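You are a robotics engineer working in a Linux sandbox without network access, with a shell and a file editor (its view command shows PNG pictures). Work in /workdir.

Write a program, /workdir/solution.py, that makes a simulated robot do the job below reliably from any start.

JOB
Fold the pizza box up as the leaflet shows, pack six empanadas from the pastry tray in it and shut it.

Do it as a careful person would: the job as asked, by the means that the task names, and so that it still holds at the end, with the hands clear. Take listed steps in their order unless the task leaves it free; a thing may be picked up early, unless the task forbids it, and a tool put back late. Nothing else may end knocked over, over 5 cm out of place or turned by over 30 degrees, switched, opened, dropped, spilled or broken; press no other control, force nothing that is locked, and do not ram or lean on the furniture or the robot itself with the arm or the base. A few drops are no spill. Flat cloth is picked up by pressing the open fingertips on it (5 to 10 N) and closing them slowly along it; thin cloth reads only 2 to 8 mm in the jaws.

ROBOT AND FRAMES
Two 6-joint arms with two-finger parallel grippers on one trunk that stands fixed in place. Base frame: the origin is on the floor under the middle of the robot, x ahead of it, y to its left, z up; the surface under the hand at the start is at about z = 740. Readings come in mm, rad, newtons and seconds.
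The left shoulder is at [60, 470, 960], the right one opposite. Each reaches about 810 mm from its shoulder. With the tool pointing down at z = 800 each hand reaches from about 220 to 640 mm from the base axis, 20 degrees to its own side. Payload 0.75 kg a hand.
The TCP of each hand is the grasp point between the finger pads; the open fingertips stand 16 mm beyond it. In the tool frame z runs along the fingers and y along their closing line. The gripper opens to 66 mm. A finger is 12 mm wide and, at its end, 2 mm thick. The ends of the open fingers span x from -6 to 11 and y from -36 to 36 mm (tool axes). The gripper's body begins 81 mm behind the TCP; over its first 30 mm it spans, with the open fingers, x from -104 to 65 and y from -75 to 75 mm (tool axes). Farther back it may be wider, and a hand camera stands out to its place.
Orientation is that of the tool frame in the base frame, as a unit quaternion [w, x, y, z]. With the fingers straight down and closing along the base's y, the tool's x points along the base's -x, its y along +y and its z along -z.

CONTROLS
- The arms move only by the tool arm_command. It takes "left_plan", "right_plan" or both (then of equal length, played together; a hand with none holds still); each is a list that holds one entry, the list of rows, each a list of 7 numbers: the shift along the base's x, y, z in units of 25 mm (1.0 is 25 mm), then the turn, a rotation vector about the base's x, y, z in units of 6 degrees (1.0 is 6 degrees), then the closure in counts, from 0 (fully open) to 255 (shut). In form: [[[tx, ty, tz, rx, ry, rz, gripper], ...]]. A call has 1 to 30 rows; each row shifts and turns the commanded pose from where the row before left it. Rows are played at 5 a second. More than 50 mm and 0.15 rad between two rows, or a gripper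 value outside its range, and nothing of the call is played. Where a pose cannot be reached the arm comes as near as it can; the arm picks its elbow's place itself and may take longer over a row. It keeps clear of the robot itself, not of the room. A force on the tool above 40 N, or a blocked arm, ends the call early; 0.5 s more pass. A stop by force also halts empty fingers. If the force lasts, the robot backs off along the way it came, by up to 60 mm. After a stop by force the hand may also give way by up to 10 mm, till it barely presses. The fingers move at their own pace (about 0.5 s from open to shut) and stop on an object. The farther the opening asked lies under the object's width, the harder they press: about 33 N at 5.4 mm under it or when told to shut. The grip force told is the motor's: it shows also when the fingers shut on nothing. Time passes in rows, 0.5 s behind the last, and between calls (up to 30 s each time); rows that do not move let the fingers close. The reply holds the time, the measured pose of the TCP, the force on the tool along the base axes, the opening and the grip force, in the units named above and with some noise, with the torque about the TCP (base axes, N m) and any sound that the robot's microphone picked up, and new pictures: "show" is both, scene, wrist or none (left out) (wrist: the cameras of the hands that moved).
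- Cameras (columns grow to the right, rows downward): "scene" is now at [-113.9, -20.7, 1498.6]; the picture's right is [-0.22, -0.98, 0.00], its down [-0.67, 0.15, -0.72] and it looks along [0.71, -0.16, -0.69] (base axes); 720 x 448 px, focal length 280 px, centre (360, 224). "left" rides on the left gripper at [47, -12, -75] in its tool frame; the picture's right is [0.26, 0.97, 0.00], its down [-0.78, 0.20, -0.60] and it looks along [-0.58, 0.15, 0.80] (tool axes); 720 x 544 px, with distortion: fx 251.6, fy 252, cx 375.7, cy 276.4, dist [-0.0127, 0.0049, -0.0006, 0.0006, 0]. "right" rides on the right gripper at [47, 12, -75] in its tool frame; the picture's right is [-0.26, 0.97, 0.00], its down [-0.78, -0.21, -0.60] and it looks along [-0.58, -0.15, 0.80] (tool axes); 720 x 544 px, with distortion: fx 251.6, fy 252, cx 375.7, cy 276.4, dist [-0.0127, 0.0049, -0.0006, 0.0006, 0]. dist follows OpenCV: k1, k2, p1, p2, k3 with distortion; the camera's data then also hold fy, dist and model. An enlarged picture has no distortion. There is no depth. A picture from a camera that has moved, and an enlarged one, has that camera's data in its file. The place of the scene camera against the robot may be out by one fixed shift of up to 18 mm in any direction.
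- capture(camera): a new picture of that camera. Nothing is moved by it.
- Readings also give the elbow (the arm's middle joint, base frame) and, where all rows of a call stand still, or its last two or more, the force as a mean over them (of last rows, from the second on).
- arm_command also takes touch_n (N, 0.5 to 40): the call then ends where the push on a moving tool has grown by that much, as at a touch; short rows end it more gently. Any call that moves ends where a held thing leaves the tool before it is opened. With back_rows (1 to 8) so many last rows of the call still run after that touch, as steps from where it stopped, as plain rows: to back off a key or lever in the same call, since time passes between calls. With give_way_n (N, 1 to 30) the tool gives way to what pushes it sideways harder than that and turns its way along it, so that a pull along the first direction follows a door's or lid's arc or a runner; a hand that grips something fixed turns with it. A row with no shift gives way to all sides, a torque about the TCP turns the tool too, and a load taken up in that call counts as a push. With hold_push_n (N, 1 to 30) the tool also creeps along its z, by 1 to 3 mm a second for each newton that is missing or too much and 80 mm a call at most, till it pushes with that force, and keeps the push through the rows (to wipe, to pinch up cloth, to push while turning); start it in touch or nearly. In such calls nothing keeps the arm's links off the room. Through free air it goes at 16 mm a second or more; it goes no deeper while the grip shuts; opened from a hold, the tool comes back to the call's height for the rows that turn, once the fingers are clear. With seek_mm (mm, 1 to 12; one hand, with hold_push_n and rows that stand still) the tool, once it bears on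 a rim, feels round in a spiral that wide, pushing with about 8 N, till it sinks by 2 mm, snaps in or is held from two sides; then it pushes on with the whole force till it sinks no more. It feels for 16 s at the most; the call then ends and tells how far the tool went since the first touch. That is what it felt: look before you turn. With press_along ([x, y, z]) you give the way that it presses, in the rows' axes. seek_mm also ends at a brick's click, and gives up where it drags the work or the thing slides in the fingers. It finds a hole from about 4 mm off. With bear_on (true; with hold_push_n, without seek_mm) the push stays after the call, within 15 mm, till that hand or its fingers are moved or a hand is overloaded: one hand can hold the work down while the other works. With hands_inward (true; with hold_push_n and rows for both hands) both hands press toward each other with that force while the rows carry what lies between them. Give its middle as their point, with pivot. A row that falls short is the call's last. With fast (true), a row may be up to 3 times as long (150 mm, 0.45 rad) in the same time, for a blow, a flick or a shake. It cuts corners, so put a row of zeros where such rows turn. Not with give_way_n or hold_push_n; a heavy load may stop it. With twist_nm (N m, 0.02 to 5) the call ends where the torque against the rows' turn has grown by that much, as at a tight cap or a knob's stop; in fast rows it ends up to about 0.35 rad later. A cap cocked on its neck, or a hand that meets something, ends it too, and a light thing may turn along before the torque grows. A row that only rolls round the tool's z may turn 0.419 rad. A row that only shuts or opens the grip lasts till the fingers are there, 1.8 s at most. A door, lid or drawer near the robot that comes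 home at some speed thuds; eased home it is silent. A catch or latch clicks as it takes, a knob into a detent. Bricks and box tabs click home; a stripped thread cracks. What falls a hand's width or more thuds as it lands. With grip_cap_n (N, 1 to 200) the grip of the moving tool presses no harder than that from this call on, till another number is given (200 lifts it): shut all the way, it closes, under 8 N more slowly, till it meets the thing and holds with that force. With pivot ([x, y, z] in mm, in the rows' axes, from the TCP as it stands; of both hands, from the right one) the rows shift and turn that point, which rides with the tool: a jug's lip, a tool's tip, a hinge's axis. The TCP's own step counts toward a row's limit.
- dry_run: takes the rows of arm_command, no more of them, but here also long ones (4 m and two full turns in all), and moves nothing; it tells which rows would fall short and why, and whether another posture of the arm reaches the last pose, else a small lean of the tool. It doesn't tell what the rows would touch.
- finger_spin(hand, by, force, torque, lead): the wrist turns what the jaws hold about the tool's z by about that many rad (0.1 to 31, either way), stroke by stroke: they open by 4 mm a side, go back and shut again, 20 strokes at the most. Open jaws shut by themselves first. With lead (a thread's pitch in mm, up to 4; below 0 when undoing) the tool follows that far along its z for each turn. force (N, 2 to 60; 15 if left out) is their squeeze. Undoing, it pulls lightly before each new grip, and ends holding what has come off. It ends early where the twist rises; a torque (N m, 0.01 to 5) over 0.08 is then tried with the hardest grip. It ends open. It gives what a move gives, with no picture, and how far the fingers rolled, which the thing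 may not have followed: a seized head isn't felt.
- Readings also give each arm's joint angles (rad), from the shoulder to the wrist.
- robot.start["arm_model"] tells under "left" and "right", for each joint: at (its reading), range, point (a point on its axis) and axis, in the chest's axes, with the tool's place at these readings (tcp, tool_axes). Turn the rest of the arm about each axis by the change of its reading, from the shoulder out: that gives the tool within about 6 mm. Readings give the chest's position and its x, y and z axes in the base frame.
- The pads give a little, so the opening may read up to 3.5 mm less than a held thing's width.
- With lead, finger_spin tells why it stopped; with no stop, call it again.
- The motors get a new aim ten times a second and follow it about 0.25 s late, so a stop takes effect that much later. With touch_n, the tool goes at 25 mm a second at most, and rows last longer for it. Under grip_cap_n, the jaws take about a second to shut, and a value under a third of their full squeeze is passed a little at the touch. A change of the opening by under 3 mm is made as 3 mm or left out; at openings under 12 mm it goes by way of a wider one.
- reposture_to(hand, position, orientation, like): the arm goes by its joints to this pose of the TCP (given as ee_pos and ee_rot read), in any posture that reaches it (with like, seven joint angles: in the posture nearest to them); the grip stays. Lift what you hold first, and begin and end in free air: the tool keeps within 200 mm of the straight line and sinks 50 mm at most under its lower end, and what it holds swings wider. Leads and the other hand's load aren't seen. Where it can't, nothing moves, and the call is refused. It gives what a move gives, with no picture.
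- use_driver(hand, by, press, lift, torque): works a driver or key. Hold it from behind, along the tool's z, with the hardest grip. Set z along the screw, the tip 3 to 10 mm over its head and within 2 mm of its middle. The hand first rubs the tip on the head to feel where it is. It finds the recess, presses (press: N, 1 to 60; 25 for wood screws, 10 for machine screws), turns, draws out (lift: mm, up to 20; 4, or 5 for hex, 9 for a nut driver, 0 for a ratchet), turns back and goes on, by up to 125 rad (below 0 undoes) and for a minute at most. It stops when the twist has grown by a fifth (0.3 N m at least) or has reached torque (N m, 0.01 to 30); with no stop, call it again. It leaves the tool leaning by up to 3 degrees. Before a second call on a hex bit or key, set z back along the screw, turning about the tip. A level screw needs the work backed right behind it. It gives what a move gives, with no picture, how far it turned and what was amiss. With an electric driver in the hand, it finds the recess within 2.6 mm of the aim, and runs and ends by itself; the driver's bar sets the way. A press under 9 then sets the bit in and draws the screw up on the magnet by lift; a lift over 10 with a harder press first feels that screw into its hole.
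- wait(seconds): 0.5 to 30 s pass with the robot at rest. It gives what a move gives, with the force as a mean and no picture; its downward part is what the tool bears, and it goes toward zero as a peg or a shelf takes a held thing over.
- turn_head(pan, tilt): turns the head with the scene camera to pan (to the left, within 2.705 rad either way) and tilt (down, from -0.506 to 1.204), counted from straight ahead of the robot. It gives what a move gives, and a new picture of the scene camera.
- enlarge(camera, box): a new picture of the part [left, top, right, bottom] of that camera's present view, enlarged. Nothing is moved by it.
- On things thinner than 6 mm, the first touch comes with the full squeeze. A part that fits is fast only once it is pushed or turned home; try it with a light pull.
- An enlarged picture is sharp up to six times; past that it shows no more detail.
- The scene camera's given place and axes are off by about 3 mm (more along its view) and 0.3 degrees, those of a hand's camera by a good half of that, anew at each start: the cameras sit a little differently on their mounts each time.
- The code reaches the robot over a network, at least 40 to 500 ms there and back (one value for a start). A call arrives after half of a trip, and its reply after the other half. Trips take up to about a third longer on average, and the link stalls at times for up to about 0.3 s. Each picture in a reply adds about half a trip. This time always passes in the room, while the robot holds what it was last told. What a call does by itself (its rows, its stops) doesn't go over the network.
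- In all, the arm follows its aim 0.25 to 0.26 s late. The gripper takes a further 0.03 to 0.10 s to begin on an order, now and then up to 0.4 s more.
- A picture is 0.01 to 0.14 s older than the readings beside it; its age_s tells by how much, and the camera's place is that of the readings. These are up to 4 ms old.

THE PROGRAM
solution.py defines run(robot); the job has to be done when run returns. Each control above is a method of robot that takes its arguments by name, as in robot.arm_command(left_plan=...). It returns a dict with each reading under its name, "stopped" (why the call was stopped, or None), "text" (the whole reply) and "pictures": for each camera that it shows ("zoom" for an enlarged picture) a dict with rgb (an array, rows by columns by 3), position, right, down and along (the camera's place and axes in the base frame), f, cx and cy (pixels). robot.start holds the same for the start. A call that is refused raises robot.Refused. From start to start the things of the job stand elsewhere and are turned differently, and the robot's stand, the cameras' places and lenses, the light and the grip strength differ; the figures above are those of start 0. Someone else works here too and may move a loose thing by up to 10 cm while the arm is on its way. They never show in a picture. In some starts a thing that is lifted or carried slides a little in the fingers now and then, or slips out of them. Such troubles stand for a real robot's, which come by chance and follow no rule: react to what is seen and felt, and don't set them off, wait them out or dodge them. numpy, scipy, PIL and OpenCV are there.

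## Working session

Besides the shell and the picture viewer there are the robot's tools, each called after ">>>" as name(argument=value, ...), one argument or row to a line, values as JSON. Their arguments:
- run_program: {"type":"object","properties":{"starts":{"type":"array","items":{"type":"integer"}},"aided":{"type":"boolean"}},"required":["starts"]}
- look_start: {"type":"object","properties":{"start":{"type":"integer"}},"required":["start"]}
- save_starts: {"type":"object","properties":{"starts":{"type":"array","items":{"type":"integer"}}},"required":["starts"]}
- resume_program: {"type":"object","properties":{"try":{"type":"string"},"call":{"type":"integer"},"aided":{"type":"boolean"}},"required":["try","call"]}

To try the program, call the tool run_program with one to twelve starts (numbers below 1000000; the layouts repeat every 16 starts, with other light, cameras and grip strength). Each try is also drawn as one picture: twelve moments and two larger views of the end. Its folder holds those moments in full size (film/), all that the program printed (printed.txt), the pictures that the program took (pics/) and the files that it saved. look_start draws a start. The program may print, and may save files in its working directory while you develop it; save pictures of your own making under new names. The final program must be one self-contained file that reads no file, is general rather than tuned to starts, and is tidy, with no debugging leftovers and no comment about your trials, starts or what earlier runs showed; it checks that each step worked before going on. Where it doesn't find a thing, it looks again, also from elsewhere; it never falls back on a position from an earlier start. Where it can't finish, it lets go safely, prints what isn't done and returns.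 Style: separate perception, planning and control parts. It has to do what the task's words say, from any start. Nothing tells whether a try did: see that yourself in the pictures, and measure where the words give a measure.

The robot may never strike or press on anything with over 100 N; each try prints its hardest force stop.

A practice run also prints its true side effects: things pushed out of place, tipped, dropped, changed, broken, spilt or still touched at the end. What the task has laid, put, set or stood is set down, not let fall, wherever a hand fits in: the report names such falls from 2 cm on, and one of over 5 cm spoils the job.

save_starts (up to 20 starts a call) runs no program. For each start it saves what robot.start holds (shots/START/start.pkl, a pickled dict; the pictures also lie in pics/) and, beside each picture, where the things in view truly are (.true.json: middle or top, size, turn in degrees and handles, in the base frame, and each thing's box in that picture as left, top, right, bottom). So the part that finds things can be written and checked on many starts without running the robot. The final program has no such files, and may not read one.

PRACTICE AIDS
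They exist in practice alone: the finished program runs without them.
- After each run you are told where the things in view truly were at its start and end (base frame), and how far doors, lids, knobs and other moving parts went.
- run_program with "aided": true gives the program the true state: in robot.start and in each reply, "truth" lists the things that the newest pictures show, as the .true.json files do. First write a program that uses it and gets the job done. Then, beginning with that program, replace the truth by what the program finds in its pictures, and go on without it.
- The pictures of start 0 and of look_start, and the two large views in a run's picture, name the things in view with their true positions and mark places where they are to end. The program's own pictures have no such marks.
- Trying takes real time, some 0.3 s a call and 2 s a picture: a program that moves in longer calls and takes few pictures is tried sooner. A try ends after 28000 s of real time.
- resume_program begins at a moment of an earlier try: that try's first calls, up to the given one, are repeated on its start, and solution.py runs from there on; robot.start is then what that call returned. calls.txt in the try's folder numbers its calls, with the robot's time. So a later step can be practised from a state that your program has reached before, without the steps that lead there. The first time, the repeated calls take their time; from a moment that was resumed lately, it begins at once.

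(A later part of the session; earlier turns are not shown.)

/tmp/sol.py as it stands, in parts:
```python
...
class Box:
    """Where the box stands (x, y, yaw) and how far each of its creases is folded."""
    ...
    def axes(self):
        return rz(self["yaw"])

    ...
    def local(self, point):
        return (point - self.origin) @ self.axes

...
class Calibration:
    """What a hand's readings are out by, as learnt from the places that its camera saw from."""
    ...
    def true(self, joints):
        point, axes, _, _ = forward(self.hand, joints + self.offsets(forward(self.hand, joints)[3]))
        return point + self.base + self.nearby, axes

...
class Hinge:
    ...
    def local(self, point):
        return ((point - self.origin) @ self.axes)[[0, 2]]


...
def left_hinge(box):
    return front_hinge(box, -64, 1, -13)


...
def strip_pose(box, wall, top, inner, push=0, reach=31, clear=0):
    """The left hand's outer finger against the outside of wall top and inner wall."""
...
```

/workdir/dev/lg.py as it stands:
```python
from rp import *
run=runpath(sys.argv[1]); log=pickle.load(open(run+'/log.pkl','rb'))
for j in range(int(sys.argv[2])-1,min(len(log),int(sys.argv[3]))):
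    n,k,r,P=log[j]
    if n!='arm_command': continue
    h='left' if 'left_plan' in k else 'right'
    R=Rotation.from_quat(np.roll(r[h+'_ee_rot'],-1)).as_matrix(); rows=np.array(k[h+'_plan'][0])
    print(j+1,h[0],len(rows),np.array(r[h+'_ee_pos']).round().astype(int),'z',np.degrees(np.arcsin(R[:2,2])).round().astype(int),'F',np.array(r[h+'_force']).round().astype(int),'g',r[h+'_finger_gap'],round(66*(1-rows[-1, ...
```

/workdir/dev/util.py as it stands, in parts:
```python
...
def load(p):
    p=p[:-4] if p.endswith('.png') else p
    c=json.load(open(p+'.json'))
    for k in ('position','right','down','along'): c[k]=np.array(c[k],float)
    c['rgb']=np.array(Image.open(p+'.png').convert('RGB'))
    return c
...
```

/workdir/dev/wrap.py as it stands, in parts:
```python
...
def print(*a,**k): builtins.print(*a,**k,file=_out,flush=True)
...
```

View /workdir/v/s.png

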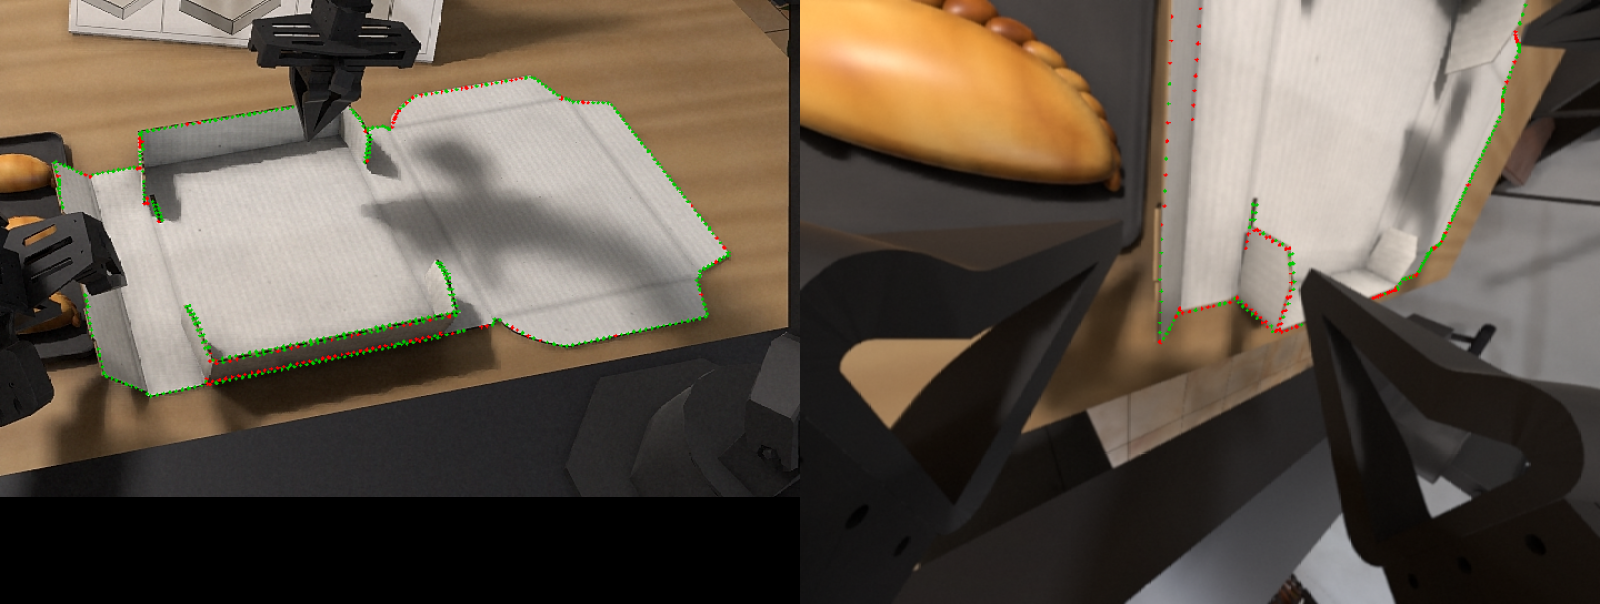

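```bash
cd /workdir; grep -n "^def " dev/sk.py | tr '\n' ' '; sed -n 195,240p dev/sk.py; grep -l "front_tool\|front2\|lock_two" dev/e*.py
```

```text
2:def now(S,name): 6:def ckpt(S,A,tag,**more): 9:def restore(robot,path): 67:def chord(S,name): return now(S,name)+(.877*now(S,'inner wall') if name=='wall top' else now(S,'wall top') if name=='inner wall' else 0) 68:def fold(S,A,name,P,ang,L,sA,cap,goal,target,a0=None,**k): 73:def drag(S,A,goal,yaw1,tol=8,pts=((0,80),(0,-290))): 84:def ear(S,A,name,sx,sy,over,flip,N=4,wait=5): 93:def rejoin(robot,path): 97:def pause(S,t): 99:def u2(a): return np.array([-np.cos(rad(a)),np.sin(rad(a))]) 100:def allang(S): 104:def srep(s,n): 107:def apex(th): return np.array([0,1.5])+49.3*u2(th) 108:def raise_front(S,A,dbg=True): 118:def lock_front(S,A): 134:def lock2(S,A,a=30): 148:def lock3(S,A,a=30): 167:def wall_last(S,A,a=5,N=21): 178:def lock4(S,A,e=26): 195:def front_tool(org,B,X,sA,finger,x,z,roll,gap,F=(0,0),tilt=0,ask=None): 200:def frep(S,arms,org,B,n): 206:def two_hand(S,A,L): 230:def both(robot,path): 232:def ck2(S,A,L,tag): ckpt(S,A,tag,L={k:v for k,v in L.__dict__.items() if k!='S'}) 233:def brep(S,arms,org,B,n): 238:def emps(S): return [(np.array(t['centre']),t['yaw'],t['tilt']) for t in S.call('capture',camera='scene')['truth'] if t['name']=='empanada'] 239:def grip_pose(c,yaw,lean,spin): 242:def reach(A,p,R): 246:def plan_move(A,c,yaw,c2,yaw2,maxlean=34): 256:def move_emp(S,A,a,b,cap=4): 263:def rejoin_arm(A): 265:def lidang(S): 272:def lift_back(S,A,L,top=72): 285:def move_emp(S,A,a,b,cap=4): 297:def pack(S,A,L): 307:def lidtools(S,A,L): def front_tool(org,B,X,sA,finger,x,z,roll,gap,F=(0,0),tilt=0,ask=None):
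    """finger +1 inner, -1 outer; x inward of the front hinge"""
    Bs=B@rz(rad(-90)); R=B@ry(rad(tilt))@rz(rad(-90))@ry(rad(roll))@rz(rad(-90*sA))@DOWN
    d=R@[0,sA*finger*gap/2,16]; f=Bs@[F[0],0,F[1]]
    return org+B@[X,111.6-x,z]-d,R,gap if ask is None else ask,np.r_[f,np.cross(d,f)/1000]
def frep(S,arms,org,B,n):
    out=[n]
    for A in arms:
        t=[B.T@(t-org) for t in A.tips()]; t.sort(key=lambda p:p[1]); F=B.T@S.r[A.h+'_force']
        out+=[A.h[0].upper(),' '.join(f'{111.6-p[1]:.1f},{p[2]:.1f}' for p in t),f'X{t[0][0]:.0f} F{F[1]:.0f},{F[2]:.0f} n{S.r[A.h+"_finger_force"]:.0f}']
    print(*out,allang(S))
def two_hand(S,A,L):
    org,yaw=truebox(S); B=rz(rad(yaw)); rep=lambda n:frep(S,(A,L),org,B,n)
    Rt=lambda *a,**k:front_tool(org,B,75,-1,1,*a,tilt=8,**k); Lt=lambda *a,**k:front_tool(org,B,-75,1,-1,*a,tilt=-15,**k)
    def onstrip(th,t,i,a,off=0):
        o=th+t+i; return apex(th)+6.6*u2(th+t)+(a-6.6)*u2(o)+(1.5+off)*u2(o-90)
    def Lw(th,t,i,F,a=31,off=0):
        o=th+t+i; P=onstrip(th,t,i,a,off) if o>54 else onstrip(th,t,i,53.6)-(53.6-a)*u2(54)+off*u2(-36)
        return Lt(*P,np.interp(o,[60,140,180],[-36,-40,-45]),np.interp(o,[130,165],[66,8]),F*u2(o+90))
    A.travel(*Rt(150,80,10,0)[:3]); truebox(S); t0=now(S,'wall top'); A.go([Rt(150,16,10,0)],free=True); A.go([Rt(150,3,10,0),Rt(150,3,10,0,(0,-16))],step=5)
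    p,R=L.true(); L.travel(p+[0,-60,30],rz(rad(-90))@DOWN); L.travel(*Lt(-110,130,-25,66)[:3]); L.go([Lw(0,t0,0,0,a=80,off=8)],free=True)
    L.go([Lw(0,t0,0,0,a=50,off=5)],free=True); L.go([Lw(0,t0,0,0,a=33,off=4)],free=True,show='wrist'); rep('under')
    for k in ((0,t0+6,0,0),(6,50,0,2),(15,60,0,5),(28,62,0,5),(42,62,0,5),(58,62,0,5),(72,62,0,5),(84,62,0,5,32),(92,64,0,6,34),(92,78,0,7,36),(91,90,0,8,37),(91,92,15,13,37)):
        L.go([Lw(*k)],step=8,show='wrist' if k[0] in (42,92,91) else None,free=k[0]<80); rep((k[:3],onstrip(*k[:3],k[4] if len(k)>4 else 31).round()))
        if S.r['stopped']: return
    ckpt(S,A,'held',L={k:v for k,v in L.__dict__.items() if k!='S'})
    A.go([Rt(150,3,10,0),Rt(150,90,10,0)],hold=0); A.go([Rt(40,85,-8,50)],free=True,show='both'); rep('over')
    def Rw(i,F,gap=None,off=0,roll=0,ask=None):
        P=onstrip(90,90,i,37,off); g=gap or (P[0]+1.5)/np.cos(rad(roll)); return Rt(*P,roll,g,F*u2(270+i)*[0,1],ask=ask)
    for k in (Rw(15,0,50,3,-5),Rw(25,8),Rw(40,8)):
        A.go([k],step=6,show='wrist'); rep('R')
    L.go([Lw(91,92,15,0,37,10),Lt(-20,100,-40,8),Lt(-110,160,-25,8)]); rep('L off')
    for k in (Rw(55,7),Rw(72,5),Rw(90,5),Rw(90,5,ask=0)):
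        A.go([k],step=6,show='wrist',grip_cap_n=30,hold=2); rep('R')
    p,R=A.goal; A.go([(p,R,30)],hold=2); A.go([(p+[0,0,90],R,66)],show='both'); rep('up')
def both(robot,path):
    S,A,m=restore(robot,path); L=Arm(S,'left',PAR[3,'left']); L.__dict__.update(m['L']); return S,A,L
def ck2(S,A,L,tag): ckpt(S,A,tag,L={k:v for k,v in L.__dict__.items() if k!='S'})
def brep(S,arms,org,B,n):
    out=[n]
    for A in arms:
        p,R=A.true(); out+=[A.h[0].upper(),(B.T@(p+16*R[:,2]-org)).round(),'F',(B.T@S.r[A.h+'_force']).round(),'g',S.r[A.h+'_finger_gap']]
    print(*out,allang(S))
def emps(S): return [(np.array(t['centre']),t['yaw'],t['tilt']) for t in S.call('capture',camera='scene')['truth'] if t['name']=='empanada']
def grip_pose(c,yaw,lean,spin):
    R=rz(rad(yaw))@ry(rad(lean))@rz(rad(spin))@DOWN
dev/e31.py
dev/e32.py
dev/e33.py
```

```bash
cd /workdir/dev; cat > /tmp/a.py <<'EOF'
from rp import *
log=pickle.load(open('/workdir/runs/070_start5/log.pkl','rb'))
c=Calibration('left'); c.values=np.r_[np.radians([0,.2,-.3,2.1,-.7,5.1,0,0,0,.1,-.1,0]),10.5,9.8,2.1,-.1,1.4,2.8]
b=Box(405,-256.7,1.05); h=left_hinge(b)
W=[(0,46,0,0,80,8),(0,46,0,0,50,5),(0,46,0,0,33,4),(0,52,0),(6,50,0),(15,60,0),(28,62,0),(42,62,0),(58,62,0),(72,62,0)]
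for j,w in zip(range(472,487),W):
    r=log[j-1][2]; q=np.delete(r['left_joint angles'],2); p,R=c.true(q); g=r['left_finger_gap']; P=strip_pose(b,*w)
    print(j,w,'outer',h.local(p+R@[0,-g/2,16]),'want',h.local(P.point+P.axes@[0,-33,16]),'inner',h.local(p+R@[0,g/2,16]),b.local(p+R@[0,g/2,16])[0].round(),r['left_force'])
print(log[475][2]['text'])
EOF
python3 /tmp/a.py 2>&1 || (cp /tmp/a.py ./_a.py; python3 _a.py); grep -l "^under" ../runs/04*/out.txt ../runs/04*/printed.txt ../runs/05*/printed.txt 2>/dev/null | tail -1 | xargs grep -A13 "^under" | cut -c1-170
```

```text
Traceback (most recent call last):
  File "/tmp/a.py", line 1, in <module>
    from rp import *
ModuleNotFoundError: No module named 'rp'
472 (0, 46, 0, 0, 80, 8) outer [-111.4   53.4] want [-109.6   55.7] inner [-57.8  90.9] -72.0 [-4.4, 5.6, 0.8]
473 (0, 46, 0, 0, 50, 5) outer [-87.  34.] want [-89.5  33.2] inner [-33.9  72. ] -72.0 [-3.0, 5.0, 1.8]
474 (0, 46, 0, 0, 33, 4) outer [-76.8  18.1] want [-78.7  20. ] inner [-23.7  56.1] -72.0 [-3.5, 6.7, 1.5]
475 (0, 52, 0) outer [-72.6  21.2] want [-70.2  24.5] inner [-19.   58.5] -73.0 [-2.5, 7.1, 2.0]
476 (6, 50, 0) outer [-66.4  35.4] want [-67.6  31.5] inner [-13.2  73.3] -73.0 [0.2, 0.7, -5.1]
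477 (15, 60, 0) outer [-53.4  50.6] want [-57.1  43.8] inner [-1.2 89.8] -71.0 [-0.9, 4.7, -4.2]
478 (28, 62, 0) outer [-49.4  45.5] want [-45.   55.6] inner [ 3.4 84. ] -72.0 [-3.7, 11.5, 2.2]
479 (42, 62, 0) outer [-30.4  63.3] want [-30.6  64.9] inner [ 21.6 102.7] -74.0 [-1.7, 10.7, 2.2]
480 (58, 62, 0) outer [-10.4  65.3] want [-11.9  70.9] inner [ 40.9 105.6] -76.0 [-3.0, 8.3, 0.3]
481 (72, 62, 0) outer [ 2.2 67.9] want [ 2.7 69.7] inner [ 48.  104.5] -73.0 [-3.7, 10.0, 1.5]
time_s: 1023.1
left_ee_pos: [320.5, -102.7, 803.0]
left_ee_rot: [0.291, 0.945, -0.082, 0.128]
left_force: [0.2, 0.7, -5.1]
left_ft_torque: [-0.11, -0.08, 0.06]
left_finger_gap: 65.9
left_finger_force: 0.1
left_joint angles: [1.121, 0.805, 0.0, 1.339, 0.209, 0.361, -2.367]
left_elbow: [172.0, 238.1, 1125.2]
right_ee_pos: [467.9, -302.4, 756.0]
right_ee_rot: [-0.073, -0.08, 0.993, 0.038]
right_force: [0.3, -1.2, 30.3]
right_ft_torque: [-0.01, 0.16, -0.02]
right_finger_gap: 0.0
right_finger_force: 21.9
right_joint angles: [0.34, 0.702, 0.0, 1.59, 0.133, 0.977, 0.098]
right_elbow: [285.1, -390.0, 1150.9]
left joints allow a turn about the tool's z of: [0.698, -5.411]
chest position: [-0.5, 0.2, 960.1]
chest axes: [[1.0, 0.0, 0.0006], [0.0, 1.0, -0.0003], [-0.0006, 0.0003, 1.0]]
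head pan, tilt: [-0.202, 0.85]
under [  -1. -346.   34.] [ 2. -1.  2.] bw=15.1 lbe=84.6 llw=94.9 l=2.4 lf=100.7 rbe=78.8 rlw=90.0 box 428,-195,741
(30, 8) [   1. -305.  138.] [ 5. -4. -2.] bw=24.1 lbe=84.6 llw=94.9 l=18.6 lf=100.7 rbe=80.5 rlw=90.0 box 428,-195,741
(60, 12) [  -0. -196.  220.] [ 2. -2. -2.] bw=58.4 lbe=87.4 llw=94.9 ls=89.6 l=14.7 lf=100.7 rbe=87.0 rlw=90.0 box 428,-194,741
(90, 12) [  1. -75. 234.] [-4. -3.  0.] bw=87.8 lbe=89.4 llw=94.9 ls=89.6 l=15.4 lf=100.7 rbe=89.4 rlw=90.0 box 428,-194,741
(90, 30) [  2. -20. 214.] [-4. -3.  1.] bw=90.5 llw=94.9 ls=89.6 l=29.8 lf=100.7 rbe=90.0 rlw=90.0 rs=89.0 box 428,-194,741
(90, 42) [  2.  12. 191.] [-4. -3.  0.] bw=90.5 llw=94.9 ls=89.6 l=42.0 lf=100.7 rlw=90.0 rs=89.0 box 428,-194,741
CKPT half t 1158.9 calls 17
50 [  2.  31. 172.] [-5. -4. -0.] llw=94.9 ls=89.6 l=50.1 lf=100.7 rlw=90.0 rs=89.0 box 428,-194,741
58 [  3.  47. 151.] [-3. -4.  0.] llw=94.9 ls=89.6 l=58.0 lf=100.7 rlw=90.0 rs=89.0 box 428,-194,741
66 [  3.  59. 129.] [-4. -5.  0.] llw=94.9 ls=89.6 l=65.9 lf=100.7 rlw=90.0 rs=89.0 box 428,-194,741
74 [  1.  69. 103.] [-3. -3.  2.] llw=94.9 ls=89.6 l=74.1 lf=100.7 rbe=90.0 rlw=90.0 rs=89.0 box 428,-194,741
80 [ 2. 74. 85.] [2. 0. 2.] llw=94.9 ls=89.5 l=80.3 lf=100.7 rbe=90.0 rlw=90.0 rs=89.0 box 428,-194,741
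85 [ 2. 76. 69.] [1. 1. 3.] llw=94.9 ls=89.5 l=85.6 lf=100.7 rlw=90.0 rs=89.0 box 428,-194,741
89 [ 2. 77. 55.] [ 0. -0.  2.] llw=94.9 ls=89.5 l=89.9 lf=100.6 rlw=90.0 rs=89.2 box 428,-194,741
```

```bash
cd /workdir; python3 dev/sm.py 060,061 1 3 | sed -E 's/\[#[^]]*\]//g; s/[a-z]+=-?[0-9]+\///g; s/CK.*//' | grep -v "^ *[0-9 P-]*$" | cut -c1-330; cd dev; python3 lg.py 070_start4 85 135 | awk '{print}' | cut -c1-80; python3 lg.py 070_start9 470 500 | cut -c1-80
```

```text
##### 060_start0
P30 !!#79 right hand OOR: row 1 (row 1: the arm can't take that pose from this posture; short by 0.0 mm and 0.07 rad) | 0 T slow fs a0 0 F17,18,16 lvl 5.3 dx -1.3,-1.3 g60,48/59 n0 phi 0/38 rest 0.0 #83 | !!#90 right hand OOR: row 1 (row 1: the arm can't take that pose from this posture; short by 0.0 mm and 0.052 rad) | 3 T slow
##### 060_start11
P25 4 T lat fs a0 0 F18,23,22 lvl 4.6 dx -1.4,-1.1 g60,45/59 n0 phi 4/38 rest 4.5 #77 |  7 T lat fs a0 4 F11,21,5 lvl 4.3 dx -0.2,-1.4 g61,56/59 n6 phi 9/43 STOP rest 6.9 #87 |  11 T lat fs a0 6 F12,27,0 lvl 4.8 dx -0.7,1.5 g60,53/58 n0 phi 11/45 STOP rest 11.3 #97 | P6  1 T strongslow ns a0 0 F7,23,0 lvl 4.1 dx 0.0,-4.9 g63,56/
##### 060_start13
P36  0 T slow fs a0 0 F6,16,0 lvl 2.6 dx -1.5,-3.9 g60,52/59 n0 phi 0/38 STOP rest 0.1 #88 | !!#95 right hand OOR: row 1 (row 1: the arm can't take that pose from this posture; short by 0.0 mm and 0.052 rad) | 6 T slow fs a0 0 F15,22,14 lvl 1.2 dx 0.6,-2.5 g62,46/59 n0 phi 6/38 rest 5.9 #99 | 4 T slow fs a0 6 F22,17,18 lvl 3.6 d
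##### 060_start14
P18 6 T slow fs a0 0 F17,20,15 lvl 4.1 dx -1.6,-2.8 g60,47/59 n0 phi 6/38 rest 5.6 #70 | 7 T slow fs a0 5 F15,17,14 lvl 4.0 dx -1.7,-2.9 g58,46/58 n0 phi 7/44 rest 7.2 #84 | 11 T slow fs a0 7 F15,20,14 lvl 3.6 dx 0.7,-2.5 g62,48/58 n3 phi 31/46 rest 10.6 #94 | P36 1 T fast ns a0 0 F12,17,15 lvl 4.2 dx -4.0,-8.4 g59,46/57 n0 phi 
##### 060_start4
P24 6 T lat fs a0 0 F15,23,23 lvl 5.3 dx -2.2,-1.0 g59,44/59 n0 phi 6/38 rest 6.4 #76 | 14 T lat fs a0 6 F17,23,21 lvl 4.1 dx -1.2,2.3 g59,50/58 n7 phi 38/44 rest 13.8 #86 | 18 T lat fs a0 13 F17,25,22 lvl 4.1 dx -0.2,0.9 g59,48/58 n7 phi 46/50 rest 18.4 #96 | P12  0 T strongslow ns a0 0 F-4,1,1 lvl 4.1 dx -7.3,-1.5 g65,65/54 n0
##### 060_start5
P6 0 T strong fs a0 0 F17,23,24 lvl 5.6 dx -3.1,-0.2 g49,44/58 n0 phi 0/37 rest 0.1 #57 | 6 T strong fs a0 0 F17,24,24 lvl 4.9 dx -1.3,-1.5 g60,46/59 n0 phi 6/39 rest 5.8 #67 | 11 T strong fs a0 6 F18,28,20 lvl 5.2 dx -0.7,-2.6 g60,48/58 n5 phi 32/45 rest 10.7 #77 | P6  0 T lat ns a0 0 F-4,0,0 lvl 4.7 dx -5.0,-1.5 g65,65/56 n0 p
##### 060_start6
P12 0 T lat fs a0 0 F9,22,24 lvl 4.7 dx -0.1,1.9 g60,47/59 n0 phi 0/38 rest 0.1 #63 | 0 T lat fs a0 0 F11,23,22 lvl 4.2 dx -0.3,0.2 g60,46/59 n0 phi 0/38 rest 0.3 #73 | 0 T lat fs a0 0 F18,24,25 lvl 4.6 dx -1.5,1.8 g59,46/59 n0 phi 0/38 rest 0.3 #83 | P18 6 T strongslow ns a0 0 F-2,34,21 lvl 4.4 dx -4.8,-4.7 g59,43/57 n0 phi 6/3
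##### 060_start9
P30 1 T fast fs a0 0 F20,16,13 lvl 5.7 dx -2.3,-2.4 g59,45/59 n0 phi 1/38 rest 0.8 #82 | 7 T fast fs a0 1 F12,21,19 lvl 5.1 dx -0.8,-2.8 g60,45/59 n0 phi 7/39 rest 7.1 #92 | 12 T fast fs a0 7 F18,18,14 lvl 5.4 dx -3.9,-5.4 g58,44/57 n0 phi 13/44 rest 11.9 #102 | P6  1 T strong ns a0 0 F11,29,11 lvl 3.9 dx -3.7,-2.8 g59,57/57 n0 
##### 061_start11
P13 1 T P16N11 fs a0 0 F4,13,16 t0.19,-0.39 lvl 5.1 x1.3 dx -4.2 g60,49/59 n10,0 phi 1.6,1/38 rest 0.8 #65 | 7 T P21N17slow fs a0 1 F2,20,19 t0.30,-0.93 lvl 4.9 x2.0 dx -1.1 g64,51/62 n16,0 phi 4.8,7/40 rest 6.9 #75 | P6 0 T P21N17slow ns a0 0 F2,21,13 t-0.05,-0.83 lvl 4.1 x7.1 dx -3.9 g61,51/60 n14,0 phi 4.9,0/39 rest 0.0 #94 |
##### 061_start4
P18 0 T P16N11 fs a0 0 F3,13,15 t0.15,-0.58 lvl 4.5 x4.7 dx -2.2 g61,50/59 n9,0 phi 3.3,0/38 rest 0.0 #70 | 0 T P21N17slow fs a0 -0 F2,18,16 t0.04,-0.70 lvl 4.5 x6.8 dx -2.3 g62,50/60 n15,0 phi 3.7,0/39 rest 0.0 #80 | 1 T P21N17 fs a0 -0 F3,20,19 t0.38,-0.76 lvl 3.9 x0.4 dx -4.1 g61,49/59 n13,0 phi 2.4,1/38 rest 0.6 #90 | P6 5 T
##### 061_start5
P6 0 T P21N17 fs a0 0 F4,20,18 t0.22,-0.66 lvl 6.3 x1.4 dx -3.7 g61,49/59 n13,0 phi 3.5,0/38 rest 0.1 #57 | 0 T P16N11 fs a0 1 F4,12,16 t0.21,-0.35 lvl 5.5 x1.4 dx -3.5 g60,48/58 n8,0 phi 3.7,0/37 rest 0.0 #67 | 0 T P21N17slow fs a0 0 F3,21,21 t0.37,-0.84 lvl 5.6 x0.1 dx -4.0 g61,49/59 n13,0 phi 2.5,0/38 rest 0.0 #77 | P6  BL th
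##### 061_start6
P6 0 T P16N11 fs a0 0 F3,11,15 t0.14,-0.45 lvl 5.4 x4.2 dx -3.1 g59,47/58 n6,0 phi 3.1,0/37 rest 0.0 #57 | 0 T P21N17slow fs a0 -0 F3,20,18 t0.16,-0.57 lvl 5.2 x5.0 dx -2.5 g59,48/58 n0,0 phi 1.1,0/37 rest 0.1 #67 | 0 T P21N17 fs a0 -0 F2,18,17 t0.12,-0.72 lvl 4.8 x4.2 dx -2.8 g62,50/60 n14,0 phi 3.9,0/39 rest 0.1 #77 | P18  BL 
##### 061_start9
P13 0 T P21N17slow fs a0 0 F4,16,14 t0.15,-0.73 lvl 6.5 x2.4 dx -2.9 g62,49/60 n16,0 phi 3.8,0/39 rest 0.1 #65 | 0 T P21N17 fs a0 0 F5,18,18 t0.17,-0.71 lvl 5.7 x1.4 dx -4.5 g61,48/59 n12,0 phi 3.6,0/38 rest 0.1 #75 | 1 T P16N11 fs a0 0 F4,11,13 t0.15,-0.38 lvl 5.8 x4.4 dx -2.2 g61,49/59 n9,0 phi 3.6,1/38 rest 0.8 #85 | P18  BL 
85 r 7 [ 548 -286  758] z [-2 -4] F [-4 -2 14] g 65.9 66 f 0  
86 r 7 [ 547 -286  758] z [-2 -4] F [ 2  0 22] g 61.0 54 f 12  
87 r 25 [ 531 -276  777] z [47  0] F [ 5  0 18] g 45.1 47 f 0  
89 r 12 [ 548 -284  774] z [10 -3] F [-6 -2  1] g 65.6 66 f 0  
90 r 5 [ 550 -286  836] z [ 0 -4] F [-8 -3  0] g 65.6 66 f 0  
91 r 3 [ 550 -286  834] z [-1 -4] F [-6 -2  1] g 65.6 66 f 0  
94 r 2 [ 541 -288  832] z [-2 -4] F [ 8  2 -2] g 65.6 66 f 0  
95 r 4 [ 543 -286  772] z [-2 -4] F [2 0 1] g 65.6 66 f 0  
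96 r 7 [ 542 -286  758] z [-2 -4] F [-2 -1 17] g 65.9 66 f 0  
97 r 7 [ 539 -287  758] z [-2 -4] F [ 3  0 23] g 59.4 53 f 12  
98 r 25 [ 524 -275  776] z [48  1] F [ 4  1 20] g 44.0 46 f 0  
100 r 12 [ 541 -282  771] z [10 -3] F [-5 -2  1] g 65.6 66 f 0  
101 r 5 [ 544 -286  832] z [ 0 -4] F [-7 -3  0] g 65.6 66 f 0  
102 r 3 [ 544 -286  832] z [-1 -4] F [1 1 2] g 65.6 66 f 0  
105 r 2 [ 531 -289  835] z [-2 -4] F [ 7  2 -1] g 65.6 66 f 0  
106 r 4 [ 535 -284  770] z [-2 -4] F [0 0 2] g 65.6 66 f 0  
107 r 7 [ 533 -285  758] z [-2 -4] F [ 0 -1 14] g 65.6 66 f 0  
108 r 7 [ 530 -285  758] z [-2 -4] F [ 7  2 21] g 59.4 54 f 12  
109 r 25 [ 515 -276  777] z [46  1] F [-1  1  4] g 45.1 45 f 7 STOP 
110 r 10 [ 537 -284  842] z [ 0 -3] F [-7 -4  0] g 63.5 66 f 0  
111 r 3 [ 536 -286  834] z [ 0 -4] F [-5 -2  2] g 63.5 66 f 0  
114 r 26 [ 382 -428  827] z [-8 -3] F [ 3  1 -2] g 0.0 0 f 23  
116 r 4 [ 381 -430  771] z [-8 -3] F [1 0 2] g 0.0 0 f 23  
117 r 4 [ 379 -430  760] z [-8 -3] F [-8 -1 22] g 0.0 0 f 23  
118 r 14 [ 427 -420  828] z [-7 -4] F [ 0 -1 -3] g 0.0 0 f 23  
120 r 27 [ 562 -279  832] z [-1 -4] F [-7 -2  1] g 65.9 66 f 0  
123 r 2 [ 561 -278  833] z [-2 -4] F [-8 -3 -1] g 65.9 66 f 0  
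124 r 4 [ 561 -279  770] z [-2 -4] F [1 1 1] g 65.9 66 f 0  
125 r 7 [ 559 -280  758] z [-2 -4] F [-2 -2 17] g 65.9 66 f 1  
126 r 7 [ 556 -280  758] z [-2 -4] F [ 4  0 20] g 59.7 54 f 12  
127 r 25 [ 538 -269  776] z [47  2] F [2 0 3] g 42.1 43 f 1 STOP 
128 r 10 [ 562 -276  842] z [ 0 -4] F [-8 -4  0] g 63.5 66 f 0  
129 r 3 [ 561 -278  835] z [-1 -4] F [-6 -2  1] g 63.5 66 f 0  
132 r 5 [ 536 -278  834] z [-1 -4] F [ 8  4 -1] g 63.5 66 f 0  
133 r 4 [ 534 -279  769] z [-2 -4] F [0 0 2] g 63.5 66 f 0  
134 r 7 [ 536 -279  758] z [-2 -4] F [-12  -5  16] g 64.5 66 f 4  
135 r 7 [ 532 -280  758] z [-3 -4] F [-6 -2 26] g 56.2 54 f 7  
470 r 7 [ 392 -121  757] z [2 0] F [ 6  6 18] g 59.8 53 f 13  
471 r 25 [ 386 -152  768] z [-1 43] F [ 6  4 16] g 49.7 52 f 0  
473 r 12 [ 392 -125  772] z [ 1 11] F [-4 -4  0] g 66.0 66 f 0  
474 r 5 [ 392 -120  834] z [2 0] F [-1 -1 -3] g 66.0 66 f 0  
475 r 3 [ 392 -117  834] z [2 1] F [-1 -2  1] g 66.0 66 f 0  
478 r 3 [ 387 -127  830] z [2 0] F [ 5  5 -1] g 66.0 66 f 0  
479 r 4 [ 385 -129  768] z [ 1 -1] F [2 2 2] g 66.0 66 f 0  
480 r 7 [ 385 -129  756] z [ 2 -1] F [ 2 -1 18] g 66.0 66 f 0  
481 r 7 [ 385 -131  757] z [2 0] F [ 2  2 21] g 62.0 54 f 12  
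482 r 25 [ 382 -159  769] z [-1 43] F [ 3  6 17] g 52.4 52 f 0  
484 r 12 [ 385 -132  772] z [ 1 11] F [-5 -5  2] g 66.0 66 f 0  
485 r 5 [ 388 -129  834] z [2 1] F [-1 -1 -3] g 66.0 66 f 0  
486 r 3 [ 386 -128  829] z [2 0] F [-4 -5  1] g 66.0 66 f 0  
489 r 2 [ 385 -131  833] z [2 0] F [ 4  4 -2] g 66.0 66 f 0  
490 r 4 [ 383 -131  768] z [2 0] F [2 1 2] g 66.0 66 f 0  
491 r 7 [ 382 -133  757] z [1 0] F [-1 -2 15] g 66.0 66 f 0  
492 r 7 [ 383 -136  757] z [1 0] F [ 5  6 18] g 60.1 54 f 12  
493 r 25 [ 379 -165  768] z [-2 43] F [ 2  5 17] g 51.9 51 f 0  
495 r 12 [ 384 -139  772] z [ 1 10] F [-4 -4  0] g 65.8 66 f 0  
496 r 5 [ 384 -134  835] z [2 0] F [-1 -1 -4] g 65.8 66 f 0  
497 r 3 [ 385 -133  829] z [2 0] F [-4 -4  1] g 65.8 66 f 0  
500 r 2 [ 383 -137  832] z [2 0] F [ 4  4 -2] g 65.8 66 f 0  
```

```bash
cd /workdir; python3 dev/sm.py 059,062 1 3 | sed -E 's/\[#[^]]*\]//g; s/[a-z]+=-?[0-9]+\///g; s/CK.*//; s/WRONG#[0-9]+//g; s/P[0-9]+//g; s/ +/ /g' | grep  ">\|###" | cut -c1-200; grep -n "grip_cap_n=squeeze\|squeezes = \|squeezes=" runs/059_start4/solution.py runs/062_start4/solution.py
```

```text
##### 059_start11
 0 > 0 > 3 > 6 > 7 > 10 > 21 > 37 37 > 74 >> 85 0 > 4 > 16 > 37 (s0.42#238) 37 > 69 >> 84 
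##### 059_start13
 0 > 0 > 1 1 > 10 > 13 13 > 19 > 19 19 > 23 > 27 > 41 41 > 76 >> 84 0 > 0 > 0 > 0 > 2 > 3 > 17 > 36 > 74 >> 88 
##### 059_start3
 0 > 11 > 26 > 39 39 > 75 >> 80 >> 86 0 > 0 BLO
##### 059_start4
##### 059_start6
 0 > 1 > 4 > 10 > 16 > 29 > 46 46 > 70 >> 77 76 >> 86 0 > 1 > 1 > 9 > 16 > 25 > 46 > 71 >> 78 78 >> 88 
 -0 > 0 !!#524 right hand OOR: row 1 (row 1: the arm can't take that pose from this posture; short by 0.0 mm and 0.07 rad) | > 0 !!#536 right hand OOR: row 1 (row 1: the arm can't take that pose from 
##### 059_start9
 0 > 2 > 5 > 9 9 > 22 > 39 > 74 >> 79 79 >> 86 0 > 0 > 0 BLO
##### 062_start11
##### 062_start13
##### 062_start4
##### 062_start5
##### 062_start6
##### 062_start9
runs/059_start4/solution.py:1019:        squeezes = np.where(angles - rolls < 65, np.interp(rolls, [18, 45], [firm, 4]), 3)
runs/059_start4/solution.py:1358:        if going and arm.attempt(poses[0], *poses, grip_cap_n=squeeze if stroke.angle < 30 else 12):
runs/059_start4/solution.py:1366:        aim, complete, squeezes = crease.aim, False, itertools.cycle((17, 20, 15))
runs/062_start4/solution.py:1050:        squeezes = np.where(angles - rolls < 65, np.interp(rolls, [18, 45], [firm, 4]), 3)
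runs/062_start4/solution.py:1388:        if going and arm.attempt(poses[0], *poses, grip_cap_n=squeeze if stroke.angle < 30 else 12):
runs/062_start4/solution.py:1397:        aim, complete, squeezes = crease.aim, False, itertools.cycle((17, 20, 15))
```

```bash
cd /workdir/dev; python3 lg.py 070_start9 141 166 q | cut -c1-110;  python3 lg.py 070_start9 805 818 q | cut -c1-110; grep -B6 -A6 "#157" ../runs/070_start9/out.txt | cut -c1-120; python3 - <<'EOF'
from rp import *
for s in (13,9,6,5):
    log=pickle.load(open(f'/workdir/runs/070_start{s}/log.pkl','rb')); last=None
    for j,(n,k,r,P) in enumerate(log):
        for t in r.get('truth',[]):
            if 'leaf' in t['name'] and (t['centre'],t['yaw'])!=last: last=(t['centre'],t['yaw']); print(s,j+1,last)
log=pickle.load(open(f'/workdir/runs/070_start9/log.pkl','rb')); print(log[156][2]['stopped'])
EOF
```

```text
141 r 16 [ 419 -277  761] z [44  3] F [2 0 4] g 22.9 23 f 3 q [  40   30  134 -129   32   68] STOP 
142 r 10 [ 466 -273  837] z [2 1] F [-5 -2  0] g 66.0 66 f 0 q [ 26  27  95  -1  55 -70]  
143 r 3 [ 466 -274  836] z [2 0] F [-1  0  1] g 66.0 66 f 0 q [ 26  28  95  -1  55 -70]  
146 r 22 [ 455 -690  823] z [-5 -2] F [-4  2  1] g 0.0 0 f 24 q [ -27   32   90   -4   62 -119]  
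148 r 4 [ 458 -688  766] z [-5 -1] F [-3  1  2] g 0.0 0 f 25 q [ -27   39   90   -4   55 -119]  
149 r 4 [ 462 -691  758] z [-4 -2] F [ 1 -1 12] g 0.0 0 f 24 q [ -27   40   90   -4   53 -119]  
150 r 14 [ 416 -702  828] z [-4 -2] F [-1  0 -4] g 0.0 0 f 24 q [ -32   27   98   -4   57 -123]  
152 r 30 [ 330 -424  828] z [-3 -1] F [ 5  0 -1] g 0.0 0 f 24 q [ 10   6 133   0  45 -84]  
153 r 1 [ 330 -424  828] z [-3 -1] F [ 4  1 -1] g 0.0 0 f 24 q [ 10   6 133   0  45 -84]  
155 r 4 [ 325 -424  769] z [-4  0] F [2 0 3] g 0.0 0 f 24 q [ 10  16 135   1  33 -86]  
156 r 4 [ 325 -424  758] z [-4  0] F [-2 -1 33] g 0.0 0 f 24 q [  9  18 136   1  30 -86]  
157 r 14 [ 329 -424  758] z [-4  0] F [4 2 8] g 0.0 0 f 0 q [  9  19 134   1  31 -86] STOP 
158 r 4 [ 329 -424  764] z [-4  0] F [-1 -1 -3] g 14.0 14 f 0 q [ 10  17 134   1  32 -85]  
159 r 6 [ 325 -424  869] z [-4  0] F [ 0  0 -3] g 14.0 14 f 0 q [ 10  -1 131   0  54 -85]  
161 r 5 [ 338 -424  825] z [-4  0] F [-1  1  2] g 0.0 0 f 24 q [  9   8 131   0  46 -85]  
163 r 4 [ 340 -424  770] z [-4  0] F [1 0 2] g 0.0 0 f 24 q [  9  17 132   1  34 -85]  
164 r 4 [ 338 -424  758] z [-4  0] F [-1 -1 24] g 0.0 0 f 23 q [  9  19 133   1  31 -86]  
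165 r 13 [ 368 -413  824] z [-4  0] F [-1 -1 -4] g 0.0 0 f 25 q [ 10  12 124   1  48 -85]  
805 r 6 [ 475 -143  756] z [-6 -8] F [8 6 2] g 0.3 0 f 31 q [39 58 54 -3 78 36]  
806 r 6 [ 475 -146  756] z [-6  0] F [8 4 4] g 0.6 0 f 31 q [37 54 63  4 68 31]  
807 r 3 [ 476 -145  759] z [-6  0] F [ 1  0 -4] g 1.2 30 f 0 q [37 53 63  4 69 31]  
808 r 4 [ 477 -144  830] z [-6  0] F [-1 -1 -4] g 1.6 30 f 0 q [37 47 61  4 77 32]  
811 l 2 [334 -58 908] z [  9 -45] F [ 4 -4 -1] g 7.9 8 f 0 q [  58   28   91   42   20 -162]  
812 l 30 [442 304 962] z [ 14 -20] F [ 5  0 -1] g 66.0 66 f 0 q [  16    2  110   20   50 -136]  
813 l 29 [263 562 984] z [-2  0] F [4 2 0] g 66.0 66 f 0 q [ -24  -23  128   -1   77 -112]  
814 r 3 [ 476 -144  865] z [-6  0] F [ 0 -2 -4] g 1.8 30 f 0 q [37 45 58  3 82 33]  
815 r 30 [ 492 -539  960] z [-1  1] F [ 8 -1  0] g 66.0 66 f 0 q [-10  18  85   1  79 -14]  
816 r 26 [ 280 -725  998] z [ 0 -2] F [ 4 -4  1] g 66.0 66 f 0 q [-48  -4 107  -1  76 -52]  
   stop#141 held stroke:1408
  stroke far side aim 145 sq 10 full True
  look#145 328,-350,4 e[-4.2  0.7 -0.4] s0.83 w0.74 [-0.4  0.6  0.1] fs=77/76 
  look#147 328,-350,4 e[-4.   0.7 -0.5] s0.88   
  look#151 318,-350,-0 e[-4.5  0.8 -0.2] s0.81   
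  look#154 318,-350,-0 e[-4.4  0.9 -0.3] s0.85   
   stop#157 right hand): the force on the tool passed its limit at 47 N  drag:1384
  BLOCKED the right hand was stopped ['drag:1384', 'push:865', 'follow:861']
  look#160 330,-349,0 e[-4.2  0.8 -0.4] s0.91   
  look#162 330,-349,0 e[-4.1  0.7 -0.4] s0.92   
  look#166 359,-340,-0 e[-3.9  0.8 -0.4] s0.87   
  placed far side in 21
  look#169 359,-340,-0 e[-4.   0.9 -0.5] s0.84 w0.71 [-1.9 -0.8 -0.8] fs=77/76 
13 1 ([670.0, -224.0, 873.0], -94.0)
13 315 ([684.0, -224.0, 873.0], -91.0)
9 59 ([711.0, -286.0, 873.0], -104.0)
9 424 ([740.0, -284.0, 873.0], -98.0)
6 51 ([736.0, -223.0, 873.0], -108.0)
6 429 ([752.0, -223.0, 873.0], -104.0)
5 45 ([769.0, -342.0, 873.0], -109.0)
stopped in row 3 (right hand): the force on the tool passed its limit at 47 N (the readings are from after the stop); the commanded pose is now the measured one
```

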